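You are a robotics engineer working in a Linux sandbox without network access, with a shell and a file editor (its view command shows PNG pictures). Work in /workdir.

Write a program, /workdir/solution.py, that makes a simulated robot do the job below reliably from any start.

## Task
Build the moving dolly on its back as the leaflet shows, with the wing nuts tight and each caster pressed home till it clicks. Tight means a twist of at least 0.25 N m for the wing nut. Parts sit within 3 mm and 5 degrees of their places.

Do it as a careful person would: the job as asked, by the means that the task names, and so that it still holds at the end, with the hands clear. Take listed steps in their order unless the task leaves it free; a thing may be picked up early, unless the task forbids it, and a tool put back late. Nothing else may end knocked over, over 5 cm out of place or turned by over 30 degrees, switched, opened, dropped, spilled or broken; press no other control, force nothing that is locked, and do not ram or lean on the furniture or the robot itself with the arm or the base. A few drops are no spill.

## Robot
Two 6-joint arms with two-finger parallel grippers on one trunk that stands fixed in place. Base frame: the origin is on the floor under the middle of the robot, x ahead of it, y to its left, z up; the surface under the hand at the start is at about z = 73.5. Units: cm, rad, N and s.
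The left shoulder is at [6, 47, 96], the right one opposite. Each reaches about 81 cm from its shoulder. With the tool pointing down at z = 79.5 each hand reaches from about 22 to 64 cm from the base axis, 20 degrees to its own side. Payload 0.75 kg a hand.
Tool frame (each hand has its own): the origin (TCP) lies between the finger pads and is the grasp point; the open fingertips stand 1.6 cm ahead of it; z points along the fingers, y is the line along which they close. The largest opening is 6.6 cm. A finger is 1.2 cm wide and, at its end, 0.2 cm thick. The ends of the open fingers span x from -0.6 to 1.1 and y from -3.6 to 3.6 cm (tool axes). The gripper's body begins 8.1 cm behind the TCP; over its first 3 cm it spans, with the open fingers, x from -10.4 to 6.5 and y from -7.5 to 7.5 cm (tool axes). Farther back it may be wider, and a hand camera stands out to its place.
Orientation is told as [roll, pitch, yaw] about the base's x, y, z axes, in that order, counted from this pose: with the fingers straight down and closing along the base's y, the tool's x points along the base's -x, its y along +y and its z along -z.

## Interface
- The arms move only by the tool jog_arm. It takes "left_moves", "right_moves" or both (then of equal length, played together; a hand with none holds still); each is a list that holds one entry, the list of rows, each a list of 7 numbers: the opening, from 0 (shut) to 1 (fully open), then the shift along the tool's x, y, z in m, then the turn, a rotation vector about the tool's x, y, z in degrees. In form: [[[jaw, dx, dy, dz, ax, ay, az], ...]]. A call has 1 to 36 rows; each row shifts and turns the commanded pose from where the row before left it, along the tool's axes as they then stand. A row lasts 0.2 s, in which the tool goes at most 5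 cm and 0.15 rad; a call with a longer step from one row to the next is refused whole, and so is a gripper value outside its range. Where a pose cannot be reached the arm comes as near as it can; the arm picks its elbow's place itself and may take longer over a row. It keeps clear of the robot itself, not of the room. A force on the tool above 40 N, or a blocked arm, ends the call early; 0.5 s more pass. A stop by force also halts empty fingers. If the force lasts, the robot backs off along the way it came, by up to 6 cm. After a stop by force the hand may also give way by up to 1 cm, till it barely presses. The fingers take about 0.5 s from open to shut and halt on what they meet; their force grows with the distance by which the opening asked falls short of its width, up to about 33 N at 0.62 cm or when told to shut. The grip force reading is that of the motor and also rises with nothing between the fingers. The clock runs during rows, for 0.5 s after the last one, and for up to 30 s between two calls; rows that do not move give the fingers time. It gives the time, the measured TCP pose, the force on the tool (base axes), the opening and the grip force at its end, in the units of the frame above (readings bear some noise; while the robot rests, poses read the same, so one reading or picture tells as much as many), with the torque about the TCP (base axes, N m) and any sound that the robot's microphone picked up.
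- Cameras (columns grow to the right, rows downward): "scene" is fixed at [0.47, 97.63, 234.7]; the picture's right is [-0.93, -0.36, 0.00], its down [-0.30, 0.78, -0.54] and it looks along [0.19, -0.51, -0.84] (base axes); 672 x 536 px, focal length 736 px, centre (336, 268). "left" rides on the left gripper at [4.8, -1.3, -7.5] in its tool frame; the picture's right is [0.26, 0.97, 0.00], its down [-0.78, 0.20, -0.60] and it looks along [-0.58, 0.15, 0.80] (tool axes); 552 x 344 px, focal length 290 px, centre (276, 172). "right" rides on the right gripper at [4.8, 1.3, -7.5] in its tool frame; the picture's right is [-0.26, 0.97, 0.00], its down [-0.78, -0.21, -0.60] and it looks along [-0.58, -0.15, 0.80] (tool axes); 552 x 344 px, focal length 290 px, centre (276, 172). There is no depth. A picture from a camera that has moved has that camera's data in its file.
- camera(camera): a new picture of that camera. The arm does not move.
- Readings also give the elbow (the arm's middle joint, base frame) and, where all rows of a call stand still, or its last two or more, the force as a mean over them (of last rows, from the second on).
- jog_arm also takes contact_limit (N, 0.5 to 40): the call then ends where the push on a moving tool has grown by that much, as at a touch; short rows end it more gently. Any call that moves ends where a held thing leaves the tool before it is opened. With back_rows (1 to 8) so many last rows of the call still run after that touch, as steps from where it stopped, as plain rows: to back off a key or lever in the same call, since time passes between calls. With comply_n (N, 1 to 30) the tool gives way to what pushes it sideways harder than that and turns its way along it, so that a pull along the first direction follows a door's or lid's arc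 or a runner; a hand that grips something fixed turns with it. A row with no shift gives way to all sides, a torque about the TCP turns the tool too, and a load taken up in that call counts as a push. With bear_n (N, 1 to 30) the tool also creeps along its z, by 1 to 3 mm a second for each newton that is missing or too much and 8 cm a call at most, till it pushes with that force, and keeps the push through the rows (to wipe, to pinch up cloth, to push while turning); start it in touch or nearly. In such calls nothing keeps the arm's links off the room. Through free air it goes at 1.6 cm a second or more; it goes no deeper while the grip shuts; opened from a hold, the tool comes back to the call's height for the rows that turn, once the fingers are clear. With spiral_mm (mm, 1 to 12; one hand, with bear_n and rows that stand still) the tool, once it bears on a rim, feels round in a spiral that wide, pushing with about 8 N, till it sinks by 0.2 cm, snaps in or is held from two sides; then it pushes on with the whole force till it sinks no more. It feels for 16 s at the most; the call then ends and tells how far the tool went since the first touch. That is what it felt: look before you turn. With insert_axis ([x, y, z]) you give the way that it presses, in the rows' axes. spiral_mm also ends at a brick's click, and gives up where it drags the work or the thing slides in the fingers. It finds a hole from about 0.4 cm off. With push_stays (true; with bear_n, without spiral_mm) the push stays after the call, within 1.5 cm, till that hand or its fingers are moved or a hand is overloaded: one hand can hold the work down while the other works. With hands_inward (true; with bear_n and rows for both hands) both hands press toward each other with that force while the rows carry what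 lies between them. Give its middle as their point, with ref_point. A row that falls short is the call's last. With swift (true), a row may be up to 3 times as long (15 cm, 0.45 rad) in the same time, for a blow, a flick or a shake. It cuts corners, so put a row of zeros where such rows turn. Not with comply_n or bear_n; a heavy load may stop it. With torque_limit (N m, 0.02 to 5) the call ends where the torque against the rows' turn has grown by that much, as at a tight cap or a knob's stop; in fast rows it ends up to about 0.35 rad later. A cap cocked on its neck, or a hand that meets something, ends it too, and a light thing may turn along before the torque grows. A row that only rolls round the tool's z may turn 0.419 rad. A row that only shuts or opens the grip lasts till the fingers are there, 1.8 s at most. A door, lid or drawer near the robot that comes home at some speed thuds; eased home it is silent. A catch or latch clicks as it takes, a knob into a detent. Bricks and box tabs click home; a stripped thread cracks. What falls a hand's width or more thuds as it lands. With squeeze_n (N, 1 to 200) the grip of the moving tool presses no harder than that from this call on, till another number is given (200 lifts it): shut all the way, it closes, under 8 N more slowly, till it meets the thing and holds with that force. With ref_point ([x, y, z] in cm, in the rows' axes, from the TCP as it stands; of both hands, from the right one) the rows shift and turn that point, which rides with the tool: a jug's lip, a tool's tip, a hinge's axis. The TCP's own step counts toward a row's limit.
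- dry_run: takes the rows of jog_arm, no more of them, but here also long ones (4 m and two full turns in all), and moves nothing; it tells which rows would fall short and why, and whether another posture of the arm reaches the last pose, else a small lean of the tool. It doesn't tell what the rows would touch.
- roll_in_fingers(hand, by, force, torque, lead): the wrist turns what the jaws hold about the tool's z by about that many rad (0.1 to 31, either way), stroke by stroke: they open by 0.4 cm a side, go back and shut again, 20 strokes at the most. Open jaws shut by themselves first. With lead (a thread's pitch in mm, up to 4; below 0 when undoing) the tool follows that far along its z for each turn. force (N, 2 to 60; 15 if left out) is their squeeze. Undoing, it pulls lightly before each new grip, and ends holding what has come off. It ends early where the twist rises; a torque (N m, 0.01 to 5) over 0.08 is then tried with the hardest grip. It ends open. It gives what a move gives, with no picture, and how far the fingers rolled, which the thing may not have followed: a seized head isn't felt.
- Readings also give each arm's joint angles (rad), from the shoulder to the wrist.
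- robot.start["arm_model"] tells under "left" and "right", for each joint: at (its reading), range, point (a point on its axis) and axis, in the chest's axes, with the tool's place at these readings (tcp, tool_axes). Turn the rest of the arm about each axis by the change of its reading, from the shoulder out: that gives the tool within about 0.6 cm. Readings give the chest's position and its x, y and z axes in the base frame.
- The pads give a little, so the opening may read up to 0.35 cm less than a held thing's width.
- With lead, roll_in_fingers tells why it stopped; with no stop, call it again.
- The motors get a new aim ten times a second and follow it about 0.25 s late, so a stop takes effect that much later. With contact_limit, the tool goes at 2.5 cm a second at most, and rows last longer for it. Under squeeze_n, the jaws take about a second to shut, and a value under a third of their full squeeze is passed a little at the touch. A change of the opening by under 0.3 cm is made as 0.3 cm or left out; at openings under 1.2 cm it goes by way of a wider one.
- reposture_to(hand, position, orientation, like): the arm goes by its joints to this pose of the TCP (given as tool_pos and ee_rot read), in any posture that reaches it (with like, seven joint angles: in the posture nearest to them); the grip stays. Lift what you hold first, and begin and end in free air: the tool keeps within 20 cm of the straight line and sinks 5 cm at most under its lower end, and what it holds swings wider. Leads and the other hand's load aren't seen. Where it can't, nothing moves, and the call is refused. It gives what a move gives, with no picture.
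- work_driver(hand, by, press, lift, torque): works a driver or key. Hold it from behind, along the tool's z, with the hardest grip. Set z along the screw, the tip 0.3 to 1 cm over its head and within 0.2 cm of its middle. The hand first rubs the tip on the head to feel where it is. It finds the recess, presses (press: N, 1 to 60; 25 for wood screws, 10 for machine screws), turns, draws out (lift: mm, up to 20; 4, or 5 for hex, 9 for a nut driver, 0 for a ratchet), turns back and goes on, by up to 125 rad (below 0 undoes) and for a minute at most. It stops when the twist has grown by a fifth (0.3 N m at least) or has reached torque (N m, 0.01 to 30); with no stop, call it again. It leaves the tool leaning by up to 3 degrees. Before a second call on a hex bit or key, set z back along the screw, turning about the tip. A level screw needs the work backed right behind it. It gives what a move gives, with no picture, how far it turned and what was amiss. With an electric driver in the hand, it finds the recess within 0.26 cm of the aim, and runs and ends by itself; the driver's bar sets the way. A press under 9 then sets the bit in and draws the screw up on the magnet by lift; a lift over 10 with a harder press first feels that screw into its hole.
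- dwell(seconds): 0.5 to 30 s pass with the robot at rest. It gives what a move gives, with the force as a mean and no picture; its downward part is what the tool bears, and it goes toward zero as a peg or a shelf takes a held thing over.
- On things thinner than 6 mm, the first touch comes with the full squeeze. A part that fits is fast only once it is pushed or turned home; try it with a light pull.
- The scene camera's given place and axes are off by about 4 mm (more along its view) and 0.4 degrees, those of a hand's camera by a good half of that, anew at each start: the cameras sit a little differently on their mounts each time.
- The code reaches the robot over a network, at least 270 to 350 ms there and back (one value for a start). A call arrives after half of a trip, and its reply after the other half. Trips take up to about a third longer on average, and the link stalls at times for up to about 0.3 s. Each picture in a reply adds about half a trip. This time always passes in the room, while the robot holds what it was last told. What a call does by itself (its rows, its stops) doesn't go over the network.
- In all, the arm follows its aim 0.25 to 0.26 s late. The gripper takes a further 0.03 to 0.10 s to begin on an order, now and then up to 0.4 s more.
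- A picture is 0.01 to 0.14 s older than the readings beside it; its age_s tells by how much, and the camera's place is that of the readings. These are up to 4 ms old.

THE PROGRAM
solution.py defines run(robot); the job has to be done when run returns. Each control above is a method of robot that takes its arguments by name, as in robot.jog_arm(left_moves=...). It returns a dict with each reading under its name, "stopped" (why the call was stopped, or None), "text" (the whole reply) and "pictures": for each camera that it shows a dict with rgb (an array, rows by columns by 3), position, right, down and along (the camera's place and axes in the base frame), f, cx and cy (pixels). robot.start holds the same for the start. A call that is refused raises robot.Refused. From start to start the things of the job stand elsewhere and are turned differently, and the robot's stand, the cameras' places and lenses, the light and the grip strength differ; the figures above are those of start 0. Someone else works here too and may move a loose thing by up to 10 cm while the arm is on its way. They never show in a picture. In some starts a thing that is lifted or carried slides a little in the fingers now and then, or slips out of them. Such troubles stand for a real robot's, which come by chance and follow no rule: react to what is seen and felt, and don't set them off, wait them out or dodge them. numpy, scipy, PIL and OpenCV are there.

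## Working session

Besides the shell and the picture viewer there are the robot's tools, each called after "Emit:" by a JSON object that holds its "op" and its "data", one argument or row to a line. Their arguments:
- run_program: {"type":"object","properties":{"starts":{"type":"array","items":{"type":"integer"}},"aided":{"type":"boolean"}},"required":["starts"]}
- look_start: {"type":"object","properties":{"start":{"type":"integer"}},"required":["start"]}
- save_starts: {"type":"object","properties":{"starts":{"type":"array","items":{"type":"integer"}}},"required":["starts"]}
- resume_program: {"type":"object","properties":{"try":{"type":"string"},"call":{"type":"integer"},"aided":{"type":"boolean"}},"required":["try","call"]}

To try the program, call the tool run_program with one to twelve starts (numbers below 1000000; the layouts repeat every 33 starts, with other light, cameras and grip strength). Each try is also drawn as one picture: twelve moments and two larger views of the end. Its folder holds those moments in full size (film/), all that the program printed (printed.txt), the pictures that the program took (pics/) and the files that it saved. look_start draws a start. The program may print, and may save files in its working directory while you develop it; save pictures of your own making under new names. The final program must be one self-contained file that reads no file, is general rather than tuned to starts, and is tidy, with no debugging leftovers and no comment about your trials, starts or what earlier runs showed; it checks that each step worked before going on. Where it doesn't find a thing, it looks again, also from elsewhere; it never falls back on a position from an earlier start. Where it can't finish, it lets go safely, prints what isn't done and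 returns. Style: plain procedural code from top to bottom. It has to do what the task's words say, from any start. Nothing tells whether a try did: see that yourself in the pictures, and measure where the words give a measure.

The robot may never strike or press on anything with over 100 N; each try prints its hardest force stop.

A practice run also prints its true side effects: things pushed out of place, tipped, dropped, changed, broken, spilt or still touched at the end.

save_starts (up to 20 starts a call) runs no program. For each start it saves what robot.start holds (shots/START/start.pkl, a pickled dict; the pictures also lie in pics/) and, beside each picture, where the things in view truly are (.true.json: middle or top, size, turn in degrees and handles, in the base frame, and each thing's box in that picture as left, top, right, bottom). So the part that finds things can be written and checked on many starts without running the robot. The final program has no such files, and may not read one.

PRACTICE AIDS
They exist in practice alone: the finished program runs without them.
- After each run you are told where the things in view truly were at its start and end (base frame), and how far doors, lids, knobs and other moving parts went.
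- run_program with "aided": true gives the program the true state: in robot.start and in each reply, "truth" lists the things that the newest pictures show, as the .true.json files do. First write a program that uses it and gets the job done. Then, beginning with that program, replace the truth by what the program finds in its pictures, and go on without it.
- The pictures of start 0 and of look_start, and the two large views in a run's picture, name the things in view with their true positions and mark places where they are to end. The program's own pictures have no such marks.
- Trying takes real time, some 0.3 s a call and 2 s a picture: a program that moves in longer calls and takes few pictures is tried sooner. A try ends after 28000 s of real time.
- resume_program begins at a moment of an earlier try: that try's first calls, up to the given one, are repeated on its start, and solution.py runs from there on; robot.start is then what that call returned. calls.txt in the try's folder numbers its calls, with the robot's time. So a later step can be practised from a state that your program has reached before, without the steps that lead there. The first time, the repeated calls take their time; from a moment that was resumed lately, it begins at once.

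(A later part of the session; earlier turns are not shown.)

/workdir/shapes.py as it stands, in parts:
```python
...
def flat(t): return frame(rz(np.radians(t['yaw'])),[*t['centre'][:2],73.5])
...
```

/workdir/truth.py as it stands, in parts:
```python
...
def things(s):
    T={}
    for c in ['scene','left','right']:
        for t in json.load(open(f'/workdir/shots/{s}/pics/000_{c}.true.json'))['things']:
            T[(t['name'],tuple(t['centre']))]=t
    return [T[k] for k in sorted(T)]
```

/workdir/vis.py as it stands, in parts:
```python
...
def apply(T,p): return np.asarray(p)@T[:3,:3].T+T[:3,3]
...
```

```bash
cd /workdir && cat shapes.py && cat ex3.py && cat truth.py && cat mont.py
```

```text
from vis import *
G=dict(deck_t=1.5,stud_x=16.5,stud_y=4.5,stud_r=0.4,stud_top=5.3,peg_x=9.,peg_r=0.4,peg_r2=0.28,peg_top=2.9,
       rail_h=2.6,rail_w=2.3,notch_w=1.7,notch_h=1.7,rail_hole=0.47,boss_y=10.2,boss_r=1.1,bore_r=0.55,boss_top=4.4,spine_hole=0.47,spine_hx=9.,rail_hy=4.5,stand_a=3.5,stand_b=10.5,stand_r=0.6,stand_h=3.4)
G.update(deck_t=1.74,stud_x=16.65,stud_y=4.2,stud_r=0.33,peg_x=8.52,peg_r=0.365,peg_top=2.98,rail_h=2.67,rail_w=2.28,notch_w=1.73,notch_h=1.5,rail_hole=0.4,boss_y=10.32,boss_r=1.1,bore_r=0.52,boss_top=4.1,spine_hole=0.35,spine_hx=8.52,rail_hy=4.2,stand_a=3.7,stand_b=11.15,stand_r=0.55,stud_top=5.09)
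def deck(g=G):
    s=block(-19,19,-12.5,12.5,0,g['deck_t'],PINE,0.8)
    for x in (-1,1):
        s+=turned([(g['peg_r'],g['deck_t']),(g['peg_r'],g['peg_top']-0.3),(g['peg_r2'],g['peg_top'])],PEG,shift(x*g['peg_x']),12)
        for y in (-1,1): s+=turned([(g['stud_r'],g['deck_t']),(g['stud_r'],g['stud_top'])],STEEL,shift(x*g['stud_x'],y*g['stud_y']),12)
    return s
def rail(g=G):
    w,h=g['rail_w'],g['rail_h']
    s=block(-w,w,-g['notch_w'],g['notch_w'],g['notch_h'],h,TEAK)+block(-w,w,g['notch_w'],12.5,0,h,TEAK)+block(-w,w,-12.5,-g['notch_w'],0,h,TEAK)
    for y in (-1,1):
        s+=spot(0,y*g['rail_hy'],h,g['rail_hole'])+turned([(g['boss_r'],h),(g['boss_r'],g['boss_top']-0.02)],TEAK,shift(0,y*g['boss_y']))
        s+=spot(0,y*g['boss_y'],g['boss_top']-0.01,g['boss_r'],STEEL,24)+spot(0,y*g['boss_y'],g['boss_top'],g['bore_r'])
    return s
def spine(g=G):
    return block(-18.8,18.8,-1.5,1.5,0,1.6,BLUE)+spot(g['spine_hx'],0,1.6,g['spine_hole'])+spot(-g['spine_hx'],0,1.6,g['spine_hole'])
def stand(g=G):
    s=block(-3,3,-14,14,0,g['stand_h'],PINE,0.7)
    for y in (-g['stand_b'],-g['stand_a'],g['stand_a'],g['stand_b']): s+=spot(0,y,g['stand_h'],g['stand_r'])
    return s
def draw(view,things,used=None,scale=2,crop=None,e=None):
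    im=view['rgb'].copy(); x0,y0=(crop or (0,0))[:2]
    if crop: im=im[crop[1]:crop[3],crop[0]:crop[2]]
    im=cv2.resize(im,None,fx=scale,fy=scale,interpolation=cv2.INTER_CUBIC)
    e=e or edges(view,things,used if used is not None else range(len(things)),2)
    if e:
        for k,p in enumerate(e['px']):
            c=(0,255,0) if 'good' not in e or e['good'][k] else (255,0,255)
            cv2.circle(im,tuple(np.round(((p-[x0,y0]+.5)*scale-.5)*16).astype(int)),16,c,-1,cv2.LINE_AA,4)
    return im
def sheet(ims,out,cols=3):
    h=max(i.shape[0] for i in ims);w=max(i.shape[1] for i in ims)
    W=np.zeros((h*((len(ims)+cols-1)//cols),w*cols,3),np.uint8)
    for k,i in enumerate(ims): W[(k//cols)*h:(k//cols)*h+i.shape[0],(k%cols)*w:(k%cols)*w+i.shape[1]]=i
    cv2.imwrite(out,W[...,::-1])
G.update(f_xa=-0.19,f_xb=0.78,f_z=1.59,f_yt=0.2,f_xc=-2.31,f_xd=1.98,f_yb=2.78,f_yc=2.78,f_i0=0.0,f_i1=0.58,f_i2=0.58)
def finger(side,g=G):
    m=np.array([1,side,1])
    tip=np.array([(g['f_xa'],g['f_i0'],g['f_z']),(g['f_xb'],g['f_i0'],g['f_z']),(g['f_xb'],g['f_yt'],g['f_z']),(g['f_xa'],g['f_yt'],g['f_z'])])
    root=np.array([(g['f_xc'],g['f_i1'],-4.3),(g['f_xd'],g['f_i2'],-4.3),(g['f_xd'],g['f_yb'],-4.3),(g['f_xc'],g['f_yc'],-4.3)])
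    s=loft(root*m,tip*m,FINGER,gap=0.15)
    s.append(solid(np.array([(x,y,z) for x,z in ((g['f_xc'],-4.3),(2.3,-4.3),(-1.5,-8),(1.0,-8)) for y in (0.7,2.4)])*m,FINGER))
    s.append(solid(np.array([(x,y,z) for x,z in ((2.3,-4.2),(3.1,-4.8),(3.35,-5.3),(3.25,-5.9),(2.7,-6.4),(1.0,-8),(0,-5)) for y in (0.7,2.5)])*m,FINGER))
    return s
def fingers(tool,width,g=G): return [dict(shape=finger(s,g),T=tool@shift(0,s*width/2)) for s in (-1,1)]
def calibrate(cases,build,names,g,reaches=(3,),rounds=3,prior=0.3):
    """cases: dict(view,things,used,free()); build(case,g) sets the shapes."""
    for it in range(rounds):
        HH=np.eye(len(names))/prior**2; bb=np.zeros(len(names)); ms=[]
        cache={}
        for c in cases:
            for t,s in zip(c['things'],build(c,g,cache,None)): t['shape']=s
            if 'reset' in c: c['reset'](c)
            free=c['free'](c)
            e=fit(c['view'],c['things'],c['used'],free,reaches)
            if e is None: continue
            c['e']=e
            eye=c['view']['T'][:3,3]
            X0=np.vstack([outline(c['things'][k],eye)[0] for k in c['used']])[e['ids']]
            B=[]
            for n in names:
                g2=dict(g); g2[n]+=1e-4; sh=build(c,g2,cache,n)
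                X=np.vstack([outline(dict(T=c['things'][k]['T'],shape=sh[k]),eye)[0] for k in c['used']])[e['ids']]
                B.append(((X-X0)*e['pull']).sum(1)/1e-4)
            B=np.array(B).T
            A=np.hstack([(np.isin(e['who'],[m for m in mem if m!='eye']).astype(float)-('eye' in mem))[:,None]*np.c_[e['pull']@P[:3,:3],np.cross(e['X']-P[:3,3],e['pull'])@P[:3,:3]]*np.array(sg) for mem,P,sg in free])
            w=e['w']; Haa=(A.T*w)@A+np.eye(A.shape[1]); Hab=(A.T*w)@B
            K=Hab.T@np.linalg.inv(Haa)
            HH+=(B.T*w)@B-K@Hab; bb+=(B.T*w)@e['miss']-K@((A.T*w)@e['miss']-e['moved']/np.maximum(np.concatenate([f[2] for f in free]),1e-9))
            ms.append(e['good'].mean())
        d=np.linalg.solve(HH,bb); sd=np.sqrt(np.diag(np.linalg.inv(HH)))
        for n,x in zip(names,d): g[n]+=x
        print(it,'good',np.round(np.mean(ms),3),'step',np.round(abs(d).max(),3))
    print({n:(round(float(g[n]),3),round(float(s),3)) for n,s in zip(names,sd)})
def cached(cache,key,f):
    if key not in cache: cache[key]=f()
    return cache[key]

def load_cases(run,start):
    log=pickle.load(open(f'runs/{run}_start{start}/log.pkl','rb')); st=log[0]['r']
    tr={}
    for e in log:
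        for t in e['r'].get('truth',[]): tr.setdefault((t['name'],round(t['centre'][0]/3),round(t['centre'][1]/3)),t)
    mount={}
    for h in SIDE:
        v=make_view(st['pictures'][h]); v['T']=NOMINAL[h].copy()
        fit(v,fingers(np.eye(4),6.6),[0,1],[(['eye'],v['T'],[.2]*3+[.003]*3)],(20,8,4),300); mount[h]=v['T']
    out=[]
    for e in log:
        if e['kind']=='pic' and e['h']!='scene':
            h=e['h']; v=make_view(e['r']['pictures'][h]); read=v['T']@inv(NOMINAL[h]); v['T']=read@mount[h]
            out.append(dict(view=v,h=h,read=read,at=e['at'],mount=mount[h],q=np.array(e['at'][h+'_joint angles'])[J],start=start,run=run,width=e['at'][h+'_width']))
    return out,list(tr.values())
def _nom(s):
    R=np.array([[0.2558*s,-0.7756,-0.5771],[0.9667,0.2054*s,0.1525*s],[0,-0.597,0.8023]]); u,_,v=np.linalg.svd(R); return frame(u@v,[4.77,-1.26*s,-7.52])
NOMINAL={h:_nom(s) for h,s in SIDE.items()}
def flat(t): return frame(rz(np.radians(t['yaw'])),[*t['centre'][:2],73.5])
G.update(c_sr=0.48,c_sl=2.7,c_tr=0.3,c_tl=0.3,c_pr=1.8,c_ph=0.8,c_pc=0.12,c_wx=1.45,c_wz=3.6,c_wr=2.5,c_ww=0.9,c_tw=0.55,c_wr2=2.15,c_hr=1.55,c_fy=1.2,
  c_f0=-1.4,c_f1=1.4,c_f2x=2.15,c_f2z=3.6,c_f3x=1.8,c_f3z=4.3,c_f4x=1.0,c_f4z=4.2,
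  n_fr=1.15,n_fh=0.15,n_r0=0.8,n_r1=0.7,n_h=1.4,n_hole=0.38,n_t=0.15,n_0z=0.3,n_1x=1.7,n_1z=1.0,n_2x=2.1,n_2z=1.9,n_3x=1.8,n_3z=2.45,n_4x=1.3,n_4z=2.35,
  r_r=2.65,r_r2=2.5,r_c=0.15,r_h=1.4,r_in=1.15)
UP=turn(rx(np.pi/2))
def caster(g=G):
    s=turned([(g['c_tr'],-g['c_sl']),(g['c_sr'],g['c_tl']-g['c_sl']),(g['c_sr'],0)],STEEL,n=12)
    s+=turned([(g['c_pr']-g['c_pc'],0),(g['c_pr'],g['c_pc']),(g['c_pr'],g['c_ph']-g['c_pc']),(g['c_pr']-g['c_pc'],g['c_ph'])],STEEL)
    W=shift(g['c_wx'],0,g['c_wz'])@UP
    s+=turned([(g['c_wr2'],-g['c_ww']),(g['c_wr'],-g['c_tw']),(g['c_wr'],g['c_tw']),(g['c_wr2'],g['c_ww'])],TYRE,W,40)
    s+=turned([(g['c_hr'],-g['c_ww']-0.02),(g['c_hr'],g['c_ww']+0.02)],HUB,W,32)
    fork=[(g['c_f0'],g['c_ph']),(g['c_f1'],g['c_ph']),(g['c_f2x'],g['c_f2z']),(g['c_f3x'],g['c_f3z']),(g['c_f4x'],g['c_f4z'])]
    for a in (-1,1): s+=prism(fork,a*(g['c_fy']-0.18),a*g['c_fy'],STEEL,UP,0.3)
    return s
def nut(g=G):
    s=turned([(g['n_fr'],0),(g['n_fr'],g['n_fh'])],STEEL)+turned([(g['n_r0'],g['n_fh']),(g['n_r1'],g['n_h'])],STEEL,n=20)+spot(0,0,g['n_h'],g['n_hole'])
    wing=np.array([(0.7,g['n_0z']),(g['n_1x'],g['n_1z']),(g['n_2x'],g['n_2z']),(g['n_3x'],g['n_3z']),(g['n_4x'],g['n_4z']),(0.65,g['n_h'])])
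    for a in (-1,1): s+=prism(wing*[a,1],-g['n_t'],g['n_t'],STEEL,UP,0.25)
    return s
def ring(g=G):
    return turned([(g['r_r2'],0),(g['r_r'],g['r_c']),(g['r_r'],g['r_h']-g['r_c']),(g['r_r2'],g['r_h'])],RED,n=40)+spot(0,0,g['r_h'],g['r_in'],BORE,24)
def armfit(cs,h):
    from scipy.optimize import least_squares
    for c in cs:
        c['qr']=ik(h,c['read'],c['q'])
        C=c['e']['cov'][:6,:6]+np.diag([.02]*3+[.001]*3)**2; c['W']=np.linalg.cholesky(np.linalg.inv(C)).T
        c['true']=c['view']['T']@inv(c['mount'])
    sg=np.r_[[.005]*3,[.03]*3,[1]*3,[.004]*3,[.06]*3]
    model=lambda p,q:shift(*p[6:9])@fk(h,q+p[:6])@frame(rot(p[9:12]),p[12:15])
    def err(p,c):
        D=inv(model(p,c['qr']))@c['true']; return np.r_[D[:3,3],rotvec(D[:3,:3])]
    r=least_squares(lambda x:np.r_[np.concatenate([c['W']@err(x*sg,c) for c in cs]),x],np.zeros(15),loss='soft_l1')
    return lambda q:model(r.x*sg,q)
def run(robot):
    np.set_printoptions(precision=2,suppress=True,linewidth=170)
    log=[dict(kind='start',r=robot.start)]
    cmd={h:pose(robot.start,h) for h in SIDE}; last={'r':robot.start}
    def play(h,Ts,jaw):
        while Ts:
            r=robot.jog_arm(**{h+'_moves':[rows_of(cmd[h],Ts[:36],jaw)]}); cmd[h]=Ts[:36][-1]; Ts=Ts[36:]
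            if r['stopped'] or 'out of reach' in r['text']: print(r['text'][-300:]); cmd[h]=pose(r,h); break
        last['r']=r
        return r
    def go(h,T,jaw=1.0):
        qa=ik(h,cmd[h]); qb=ik(h,T)
        if qb is None or qb[2]<0.5 or qb[4]<0.4 or abs(qb[5])>2.8: return False
        for up in (0,4,8,12):
            A=cmd[h].copy();B=T.copy();A[2,3]+=up;B[2,3]+=up
            if ik(h,A) is None or ik(h,B) is None: return False
            Ts=(line(cmd[h],A) if up else [])+jline(h,ik(h,A),ik(h,B))+(line(B,T) if up else [])
            if min(t[2,3] for t in Ts)>=min(cmd[h][2,3],T[2,3],86)-0.01 and (up or min(cmd[h][2,3],T[2,3])>86): break
        r=play(h,Ts,jaw)
        log.append(dict(kind='move',h=h,cmd=T,qc=qb,r=r))
        return True
    def snap(h):
        r=robot.camera(camera=h); log.append(dict(kind='pic',h=h,r=r,at=last['r']))
    def look(h,p,dist,az,tilt,spin=0,low=82):
        R=rz(np.radians(az))@ry(-np.radians(tilt))@rz(np.radians(spin))@R0
        T=frame(R,np.array(p)-R@[0,0,dist])
        if T[2,3]<low: T[2,3]=low
        if T[0,3]>52 and abs(T[1,3])<35: return False
        if go(h,T): snap(h); return True
    tr=robot.start['truth']
    deck=[t for t in tr if t['name']=='dolly deck'][0]['centre']
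    rng=np.random.default_rng(2)
    go('right',frame(rpy(0,0,0),[30,-47,100]))
    for h in ('left','right'):
        s=SIDE[h]; n=0
        while n<16:
            p=np.array(deck)+[rng.uniform(-12,2),s*rng.uniform(6,20),0]
            n+=bool(look(h,p,rng.uniform(10,24),-s*rng.uniform(-30,100),rng.uniform(-15,30),rng.uniform(-70,70)))
        if h=='left':
            go(h,frame(rpy(0,0,0),[42,2,84])) or go(h,frame(rpy(0,-10,-30),[38,6,84]))
            for jaw in (1,0.8,0.6,0.4,0.2,0):
                play(h,[cmd[h]]*4,jaw); snap(h); print(jaw,last['r']['left_width'])
        go(h,frame(rpy(0,0,0),[30,47*s,100]))
    for name,m in (('stem caster',5),('wing nut',4),('bumper ring',2)):
        for t in [t for t in tr if t['name']==name and t['centre'][0]<53][:2]:
            n=0
            for k in range(60):
                n+=bool(look('right',t['centre'],rng.uniform(4,7),rng.uniform(-130,130),rng.uniform(-25,30),0,80.5))
                if n>=m: break
    pickle.dump(log,open('log.pkl','wb'))
import json,pickle
def things(s):
    T={}
    for c in ['scene','left','right']:
        for t in json.load(open(f'/workdir/shots/{s}/pics/000_{c}.true.json'))['things']:
            T[(t['name'],tuple(t['centre']))]=t
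    return [T[k] for k in sorted(T)]
import sys,glob
from PIL import Image, ImageDraw
def mont(files,out,cols=3,scale=1.0,crop=None):
    ims=[Image.open(f).convert('RGB') for f in files]
    if crop: ims=[i.crop(crop) for i in ims]
    ims=[i.resize((int(i.width*scale),int(i.height*scale)),Image.LANCZOS) for i in ims]
    w=max(i.width for i in ims);h=max(i.height for i in ims)
    W=Image.new('RGB',(w*cols,h*((len(ims)+cols-1)//cols)))
    for k,i in enumerate(ims):
        ImageDraw.Draw(i).text((3,3),files[k].split('/')[-1],fill=(255,255,0))
        W.paste(i,((k%cols)*w,(k//cols)*h))
    W.save(out)
if __name__=='__main__':
    mont(sys.argv[4:],sys.argv[1],int(sys.argv[2]),float(sys.argv[3]))
```

View /workdir/start0/pics/000_scene.png

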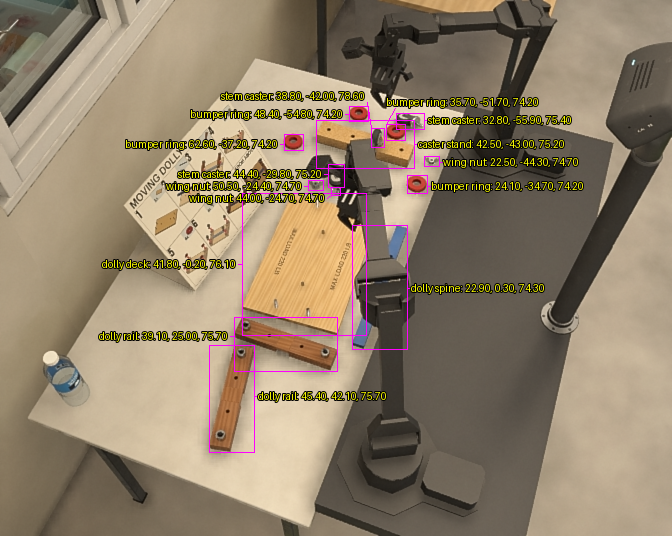

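```bash
cd /workdir && ls -t v | head -50; ls runs; ls runs/005_start2 | head; ls runs/005_start2/pics | head -5; python3 -c "
from truth import *
for t in things(0): print(t)
"
```

```text
m.png
z.png
l.png
layouts.png
scenes30.png
scenes24.png
scenes18.png
scenes12.png
scenes6.png
scenes0.png
003_start0
004_start2
004_start5
005_start2
005_start22
calls.txt
film
film.png
log.pkl
pics
printed.txt
solution.py
000_left.json
000_left.png
000_right.json
000_right.png
000_scene.json
{'name': 'bumper ring', 'centre': [24.1, -34.7, 74.2], 'size': [5.6, 5.3, 1.4], 'yaw': -90.0, 'tilt': 0, 'foot_top_z': [73.5, 74.9]}
{'name': 'bumper ring', 'centre': [35.7, -51.7, 74.2], 'size': [5.6, 5.3, 1.4], 'yaw': 115.0, 'tilt': 0, 'foot_top_z': [73.5, 74.9], 'box': [119, 45, 164, 89]}
{'name': 'bumper ring', 'centre': [48.4, -54.8, 74.2], 'size': [5.6, 5.3, 1.4], 'yaw': 92.0, 'tilt': 0, 'foot_top_z': [73.5, 74.9], 'box': [146, 134, 170, 149]}
{'name': 'bumper ring', 'centre': [62.6, -37.2, 74.2], 'size': [5.6, 5.3, 1.4], 'yaw': -143.0, 'tilt': 0, 'foot_top_z': [73.5, 74.9], 'box': [275, 181, 306, 208]}
{'name': 'caster stand', 'centre': [42.5, -43.0, 75.2], 'size': [6.0, 28.0, 3.4], 'yaw': -90.0, 'tilt': 0, 'foot_top_z': [73.5, 76.9], 'box': [147, 0, 267, 188]}
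{'name': 'dolly deck', 'centre': [41.8, -0.2, 76.1], 'size': [38.0, 25.0, 5.3], 'yaw': -87.0, 'tilt': 0, 'foot_top_z': [73.5, 78.8], 'box': [383, 0, 552, 95]}
{'name': 'dolly rail', 'centre': [39.1, 25.0, 75.7], 'size': [4.6, 25.0, 4.4], 'yaw': -90.0, 'tilt': 0, 'foot_top_z': [73.5, 77.9]}
{'name': 'dolly rail', 'centre': [45.4, 42.1, 75.7], 'size': [4.6, 25.0, 4.4], 'yaw': -168.0, 'tilt': 0, 'foot_top_z': [73.5, 77.9]}
{'name': 'dolly spine', 'centre': [22.9, 0.3, 74.3], 'size': [37.6, 3.0, 1.6], 'yaw': -89.0, 'tilt': 0, 'foot_top_z': [73.5, 75.1]}
{'name': 'stem caster', 'centre': [32.8, -55.9, 75.4], 'size': [5.8, 3.7, 8.9], 'yaw': 57.0, 'tilt': 102, 'foot_top_z': [72.1, 78.6], 'box': [70, 17, 123, 91]}
{'name': 'stem caster', 'centre': [38.8, -42.0, 78.6], 'size': [5.8, 3.7, 8.9], 'yaw': 90.0, 'tilt': 0, 'foot_top_z': [74.1, 83.0], 'box': [189, 66, 233, 103]}
{'name': 'stem caster', 'centre': [40.3, -34.2, 75.1], 'size': [5.8, 3.7, 8.9], 'yaw': 1.0, 'tilt': 94, 'foot_top_z': [72.5, 77.8], 'box': [242, 45, 307, 95]}
{'name': 'stem caster', 'centre': [44.4, -29.8, 75.2], 'size': [5.8, 3.7, 8.9], 'yaw': 138.0, 'tilt': 98, 'foot_top_z': [72.7, 77.7], 'box': [280, 75, 345, 112]}
{'name': 'wing nut', 'centre': [22.5, -44.3, 74.7], 'size': [4.2, 2.4, 2.5], 'yaw': -167.0, 'tilt': 0, 'foot_top_z': [73.5, 76.0]}
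{'name': 'wing nut', 'centre': [44.0, -24.7, 74.7], 'size': [4.2, 2.4, 2.5], 'yaw': 53.0, 'tilt': 0, 'foot_top_z': [73.5, 76.0], 'box': [335, 66, 365, 87]}
{'name': 'wing nut', 'centre': [50.5, -24.4, 74.7], 'size': [4.2, 2.4, 2.5], 'yaw': -166.0, 'tilt': 0, 'foot_top_z': [73.5, 76.0], 'box': [346, 108, 363, 134]}
```

View /workdir/v/layouts.png

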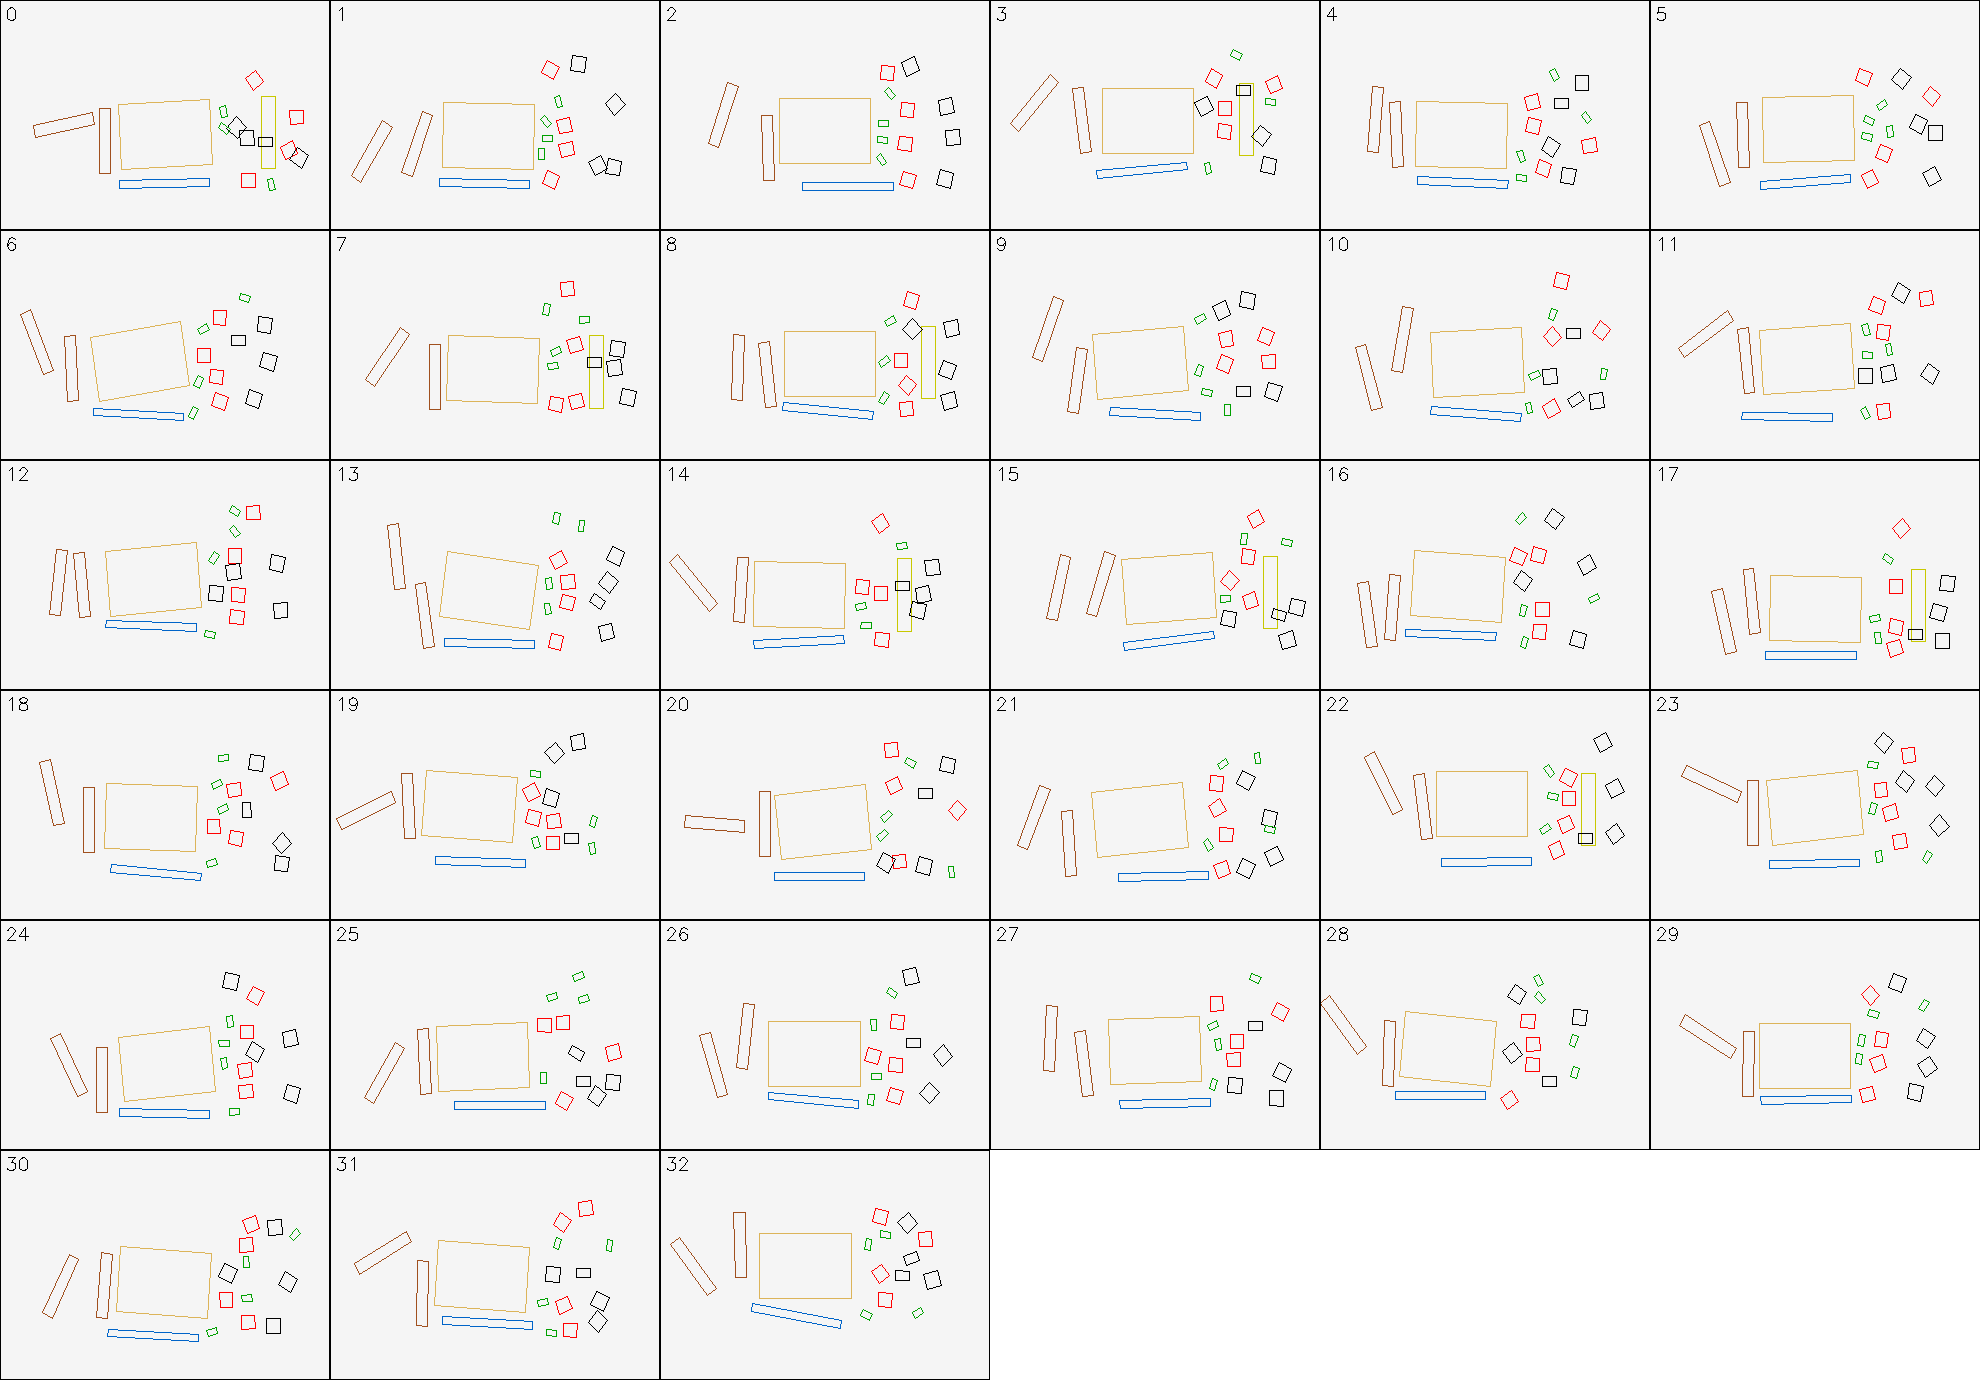

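View /workdir/v/m.png

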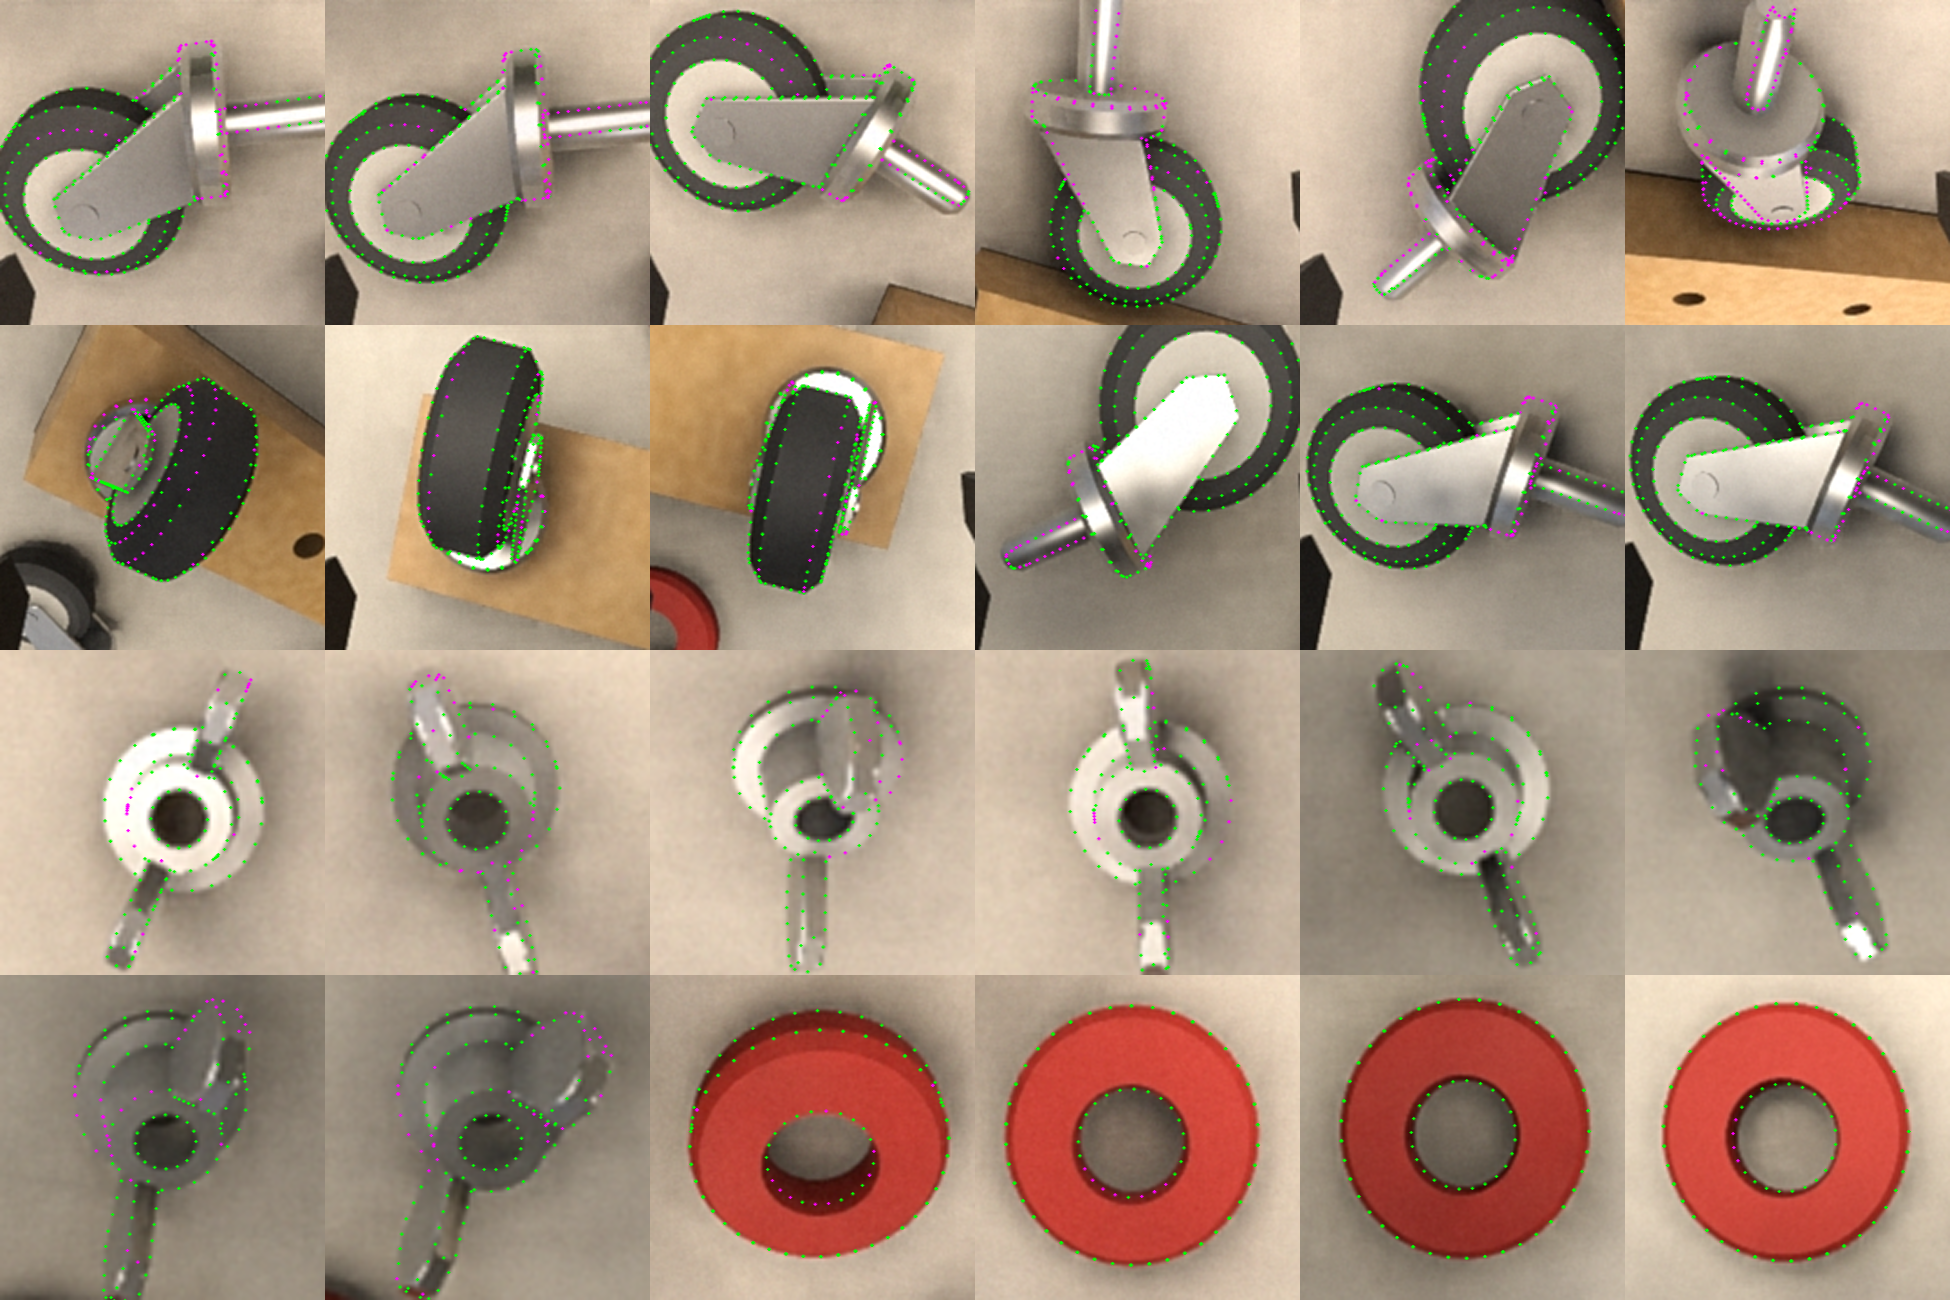

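View /workdir/v/l.png

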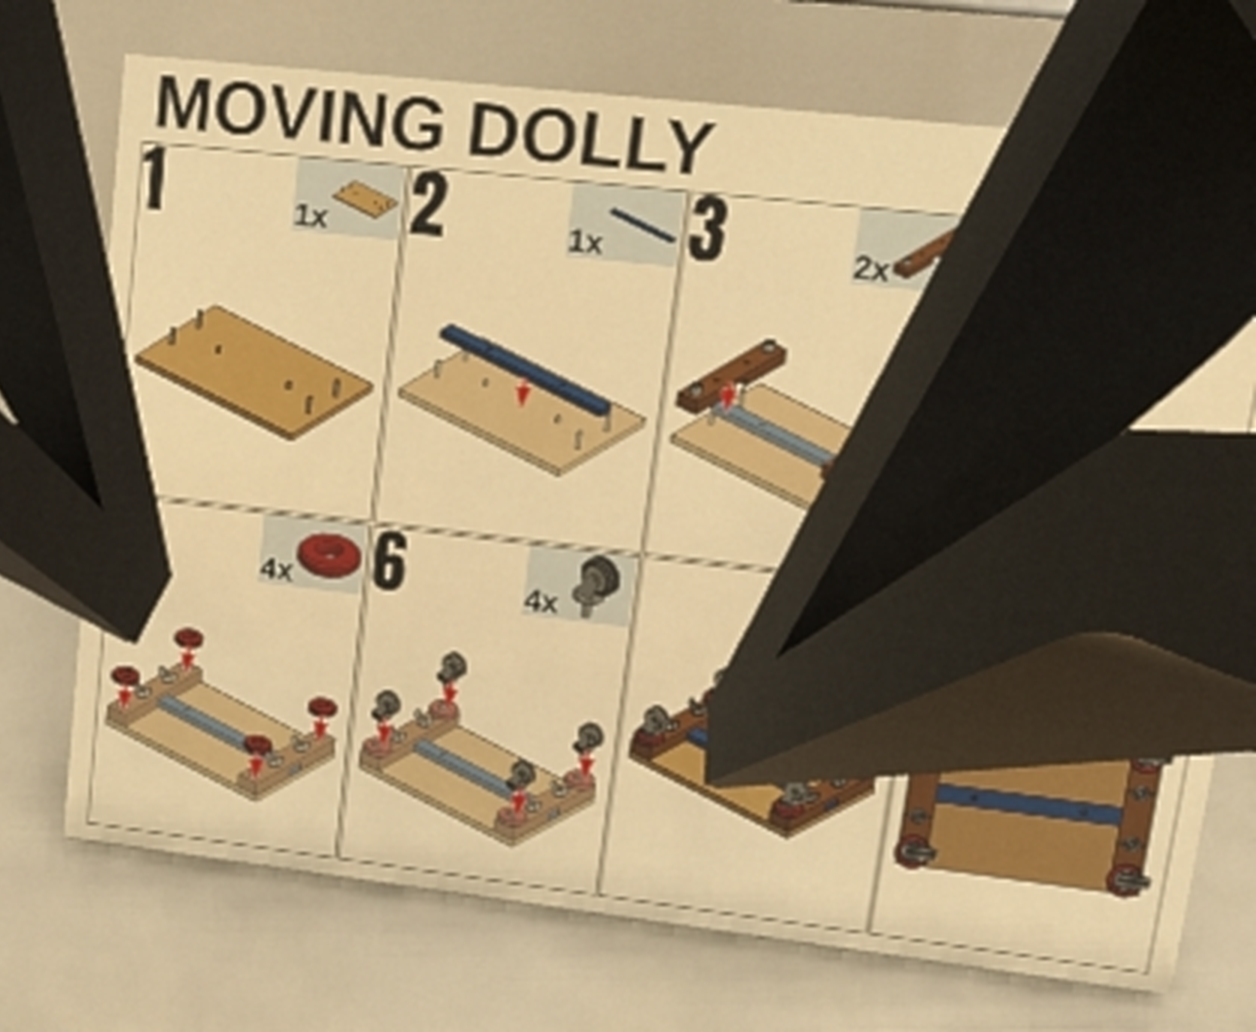

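```bash
cd /workdir && cat > t1.py <<'E'
from shapes import *
from truth import things
np.set_printoptions(precision=1,suppress=True,linewidth=200)
for s in range(33):
    tr=things(s); d=[t for t in tr if t['name']=='dolly deck'][0]; D=flat(d)
    out=[]
    for pts in ([(-16.65,4.2),(-16.65,-4.2),(16.65,4.2),(16.65,-4.2)],[(-16.65,10.3),(-16.65,-10.3),(16.65,10.3),(16.65,-10.3)],[(0,0)]):
        P=apply(D,[(*p,0) for p in pts])
        out.append(np.minimum(np.hypot(P[:,0]-6,P[:,1]-47),np.hypot(P[:,0]-6,P[:,1]+47)))
    far=max(np.hypot(t['centre'][0]-6,t['centre'][1]+47) for t in tr if t['name'] in('wing nut','bumper ring','stem caster'))
    print(s,np.array(d['centre'][:2]),d['yaw'],*out,round(far,1))
log=pickle.load(open('runs/005_start2/log.pkl','rb'))
r=[e for e in log if e['kind']=='move'][3]['r']
for k,v in r.items():
    if k not in('truth','pictures'): print(k,repr(v))
E
python3 t1.py
```

```text
0 [41.8 -0.2] -87.0 [49.5 43.5 50.9 44.2] [54.3 39.7 56.1 39.7] [58.9] 57.4
1 [41.1  2.8] -91.0 [48.3 41.6 51.1 45.2] [53.4 37.1 55.9 41.4] [56.4] 65.0
2 [43.2 -0.1] -90.0 [51.4 44.9 51.3 44.8] [56.4 40.6 56.3 40.5] [59.9] 62.9
3 [47.  3.] -90.0 [52.8 45.9 56.2 49.7] [58.1 41.1 61.2 45.3] [60.1] 67.6
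4 [41.6  9.7] -91.0 [45.1 37.8 56.2 50.8] [50.7 32.8 60.6 47.4] [51.6] 61.4
5 [43.9  2.7] -89.0 [50.1 43.4 53.8 47.4] [55.2 39.  58.8 43.1] [58.3] 63.7
6 [42.9 10.5] -81.0 [43.1 36.6 60.4 53.7] [48.1 32.4 65.5 49.2] [51.9] 62.7
7 [39.8  0.9] -92.0 [48.6 42.1 48.7 42.8] [53.7 37.8 53.4 39.1] [57.2] 66.9
8 [42. -2.] -90.0 [51.6 45.4 49.2 42.6] [56.5 41.3 54.3 38.3] [57.6] 61.3
9 [42.4  6.1] -85.0 [45.9 39.4 55.9 49.4] [50.9 35.3 60.9 45.1] [54.8] 61.0
10 [42.5  3.1] -87.0 [48.1 41.8 53.5 47. ] [53.1 37.6 58.5 42.6] [57.1] 69.5
11 [43.8  3.4] -86.0 [48.8 42.4 55.  48.3] [53.8 38.2 60.1 43.8] [57.7] 64.2
12 [47.5  4.7] -85.0 [51.  44.3 59.  52.1] [56.1 39.9 64.3 47.3] [59.3] 70.0
13 [43.1  2.6] -98.0 [52.1 44.6 50.7 45.5] [57.6 39.4 55.  42.4] [57.9] 68.5
14 [41.6 10.6] -91.0 [44.7 37.3 56.9 51.5] [50.3 32.2 61.2 48.1] [50.9] 67.4
15 [44.1 -6. ] -86.0 [54.7 49.2 50.  42.6] [59.2 45.7 55.5 37.4] [56.] 64.9
16 [44.8 11.4] -94.0 [48.2 40.4 58.9 53.8] [54.  34.9 63.1 50.6] [52.7] 72.2
17 [36.1 -0.3] -91.0 [46.3 40.3 45.3 39.5] [51.1 36.5 50.  36. ] [55.6] 62.1
18 [44.5  5.8] -92.0 [49.8 42.6 55.4 49.6] [55.3 37.6 60.1 45.8] [56.4] 65.5
19 [48.6 10.6] -94.0 [52.  44.1 61.1 55.6] [57.8 38.5 65.5 52.1] [56.] 68.4
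20 [42.6  0.7] -84.0 [48.8 43.  53.  45.9] [53.4 39.4 58.3 41.1] [59.] 67.2
21 [43.5  6.2] -84.0 [46.5 40.1 57.1 50.4] [51.5 35.9 62.2 45.9] [55.4] 61.9
22 [49.6  1.1] -90.0 [56.  49.1 57.2 50.4] [61.3 44.3 62.4 45.8] [63.3] 67.2
23 [48.2  0. ] -84.0 [53.8 47.6 57.2 49.8] [58.6 43.7 62.7 44.7] [63.2] 69.6
24 [37.9 -0.8] -84.0 [46.1 41.  48.3 41.5] [50.4 38.  53.6 36.9] [56.1] 66.6
25 [40.8  4.9] -88.0 [46.  39.5 53.1 47. ] [51.1 35.2 57.9 43. ] [54.6] 66.8
26 [42.1  4.4] -90.0 [47.9 41.1 53.2 47.2] [53.2 36.6 58.  43.3] [55.8] 66.7
27 [43.2  0.1] -88.0 [50.7 44.4 52.  45.2] [55.6 40.4 57.1 40.8] [59.9] 65.3
28 [43.9 15.4] -96.0 [46.5 38.4 60.7 56.3] [52.4 32.5 64.5 53.6] [49.3] 68.8
29 [41.   4.1] -90.0 [47.2 40.5 52.2 46.2] [52.4 36.  56.9 42.4] [55.4] 64.6
30 [42.4  0.5] -94.0 [51.5 44.6 49.9 44. ] [56.8 39.9 54.6 40.3] [59.1] 59.9
31 [44.9  5.3] -94.0 [51.  43.6 54.9 49.2] [56.6 38.5 59.4 45.6] [57.] 65.6
32 [48.9  8.1] -90.0 [52.1 44.6 60.8 54.6] [57.7 39.5 65.6 50.4] [57.9] 66.2
stopped None
text "time: 14.5\nleft_tool_pos: [32.47, 21.15, 90.0]\nleft_ee_rot: [-0.234, -0.443, -0.422]\nleft_force: [6.1, -4.0, -0.7]\nleft_wrist_torque: [0.13, 0.1, -0.07]\nleft_width: 6.6\nleft_grasp_force: 0.1\nleft_joint angles: [0.719, -0.059, 0.0, 2.304, 0.246, 0.421, 0.042]\nleft_elbow: [9.21, 44.19, 126.31]\nright_tool_pos: [30.1, -46.86, 99.94]\nright_ee_rot: [0.007, 0.002, 0.0]\nright_force: [2.8, 0.3, -0.4]\nright_wrist_torque: [-0.07, -0.11, 0.02]\nright_width: 6.6\nright_grasp_force: 0.0\nright_joint angles: [0.0, -0.368, 0.0, 2.147, 0.007, 1.363, -0.002]\nright_elbow: [0.79, -46.98, 126.1]\nleft joints allow a turn about the tool's z of: [3.142, -2.967]\nchest position: [0.01, 0.01, 95.99]\nchest axes: [[1.0, 0.0, 0.0], [0.0, 1.0, 0.0], [0.0, 0.0, 1.0]]"
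time 14.5
left_tool_pos [32.47, 21.15, 90.0]
left_ee_rot [-0.234, -0.443, -0.422]
left_force [6.1, -4.0, -0.7]
left_wrist_torque [0.13, 0.1, -0.07]
left_width 6.6
left_grasp_force 0.1
left_joint angles [0.719, -0.059, 0.0, 2.304, 0.246, 0.421, 0.042]
left_elbow [9.21, 44.19, 126.31]
right_tool_pos [30.1, -46.86, 99.94]
right_ee_rot [0.007, 0.002, 0.0]
right_force [2.8, 0.3, -0.4]
right_wrist_torque [-0.07, -0.11, 0.02]
right_width 6.6
right_grasp_force 0.0
right_joint angles [0.0, -0.368, 0.0, 2.147, 0.007, 1.363, -0.002]
right_elbow [0.79, -46.98, 126.1]
left joints allow a turn about the tool's z of [3.142, -2.967]
chest position [0.01, 0.01, 95.99]
chest axes [[1.0, 0.0, 0.0], [0.0, 1.0, 0.0], [0.0, 0.0, 1.0]]
```

```bash
cd /workdir && python3 mont.py v/m.png 3 1.0 shots/{1,5,9,13,19,28}/pics/000_scene.png; ls shots/1 shots/1/pics; python3 -c "
import json;d=json.load(open('shots/1/pics/000_scene.true.json'));print([ (k,v) for k,v in d.items() if k!='things']); print(set(t['name'] for t in d['things']))"
```

```text
shots/1:
pics
start.pkl

shots/1/pics:
000_left.json
000_left.png
000_left.true.json
000_right.json
000_right.png
000_right.true.json
000_scene.json
000_scene.png
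000_scene.true.json
[('time_s', 0.0)]
{'dolly rail', 'dolly deck', 'dolly spine', 'stem caster', 'wing nut', 'bumper ring'}
```

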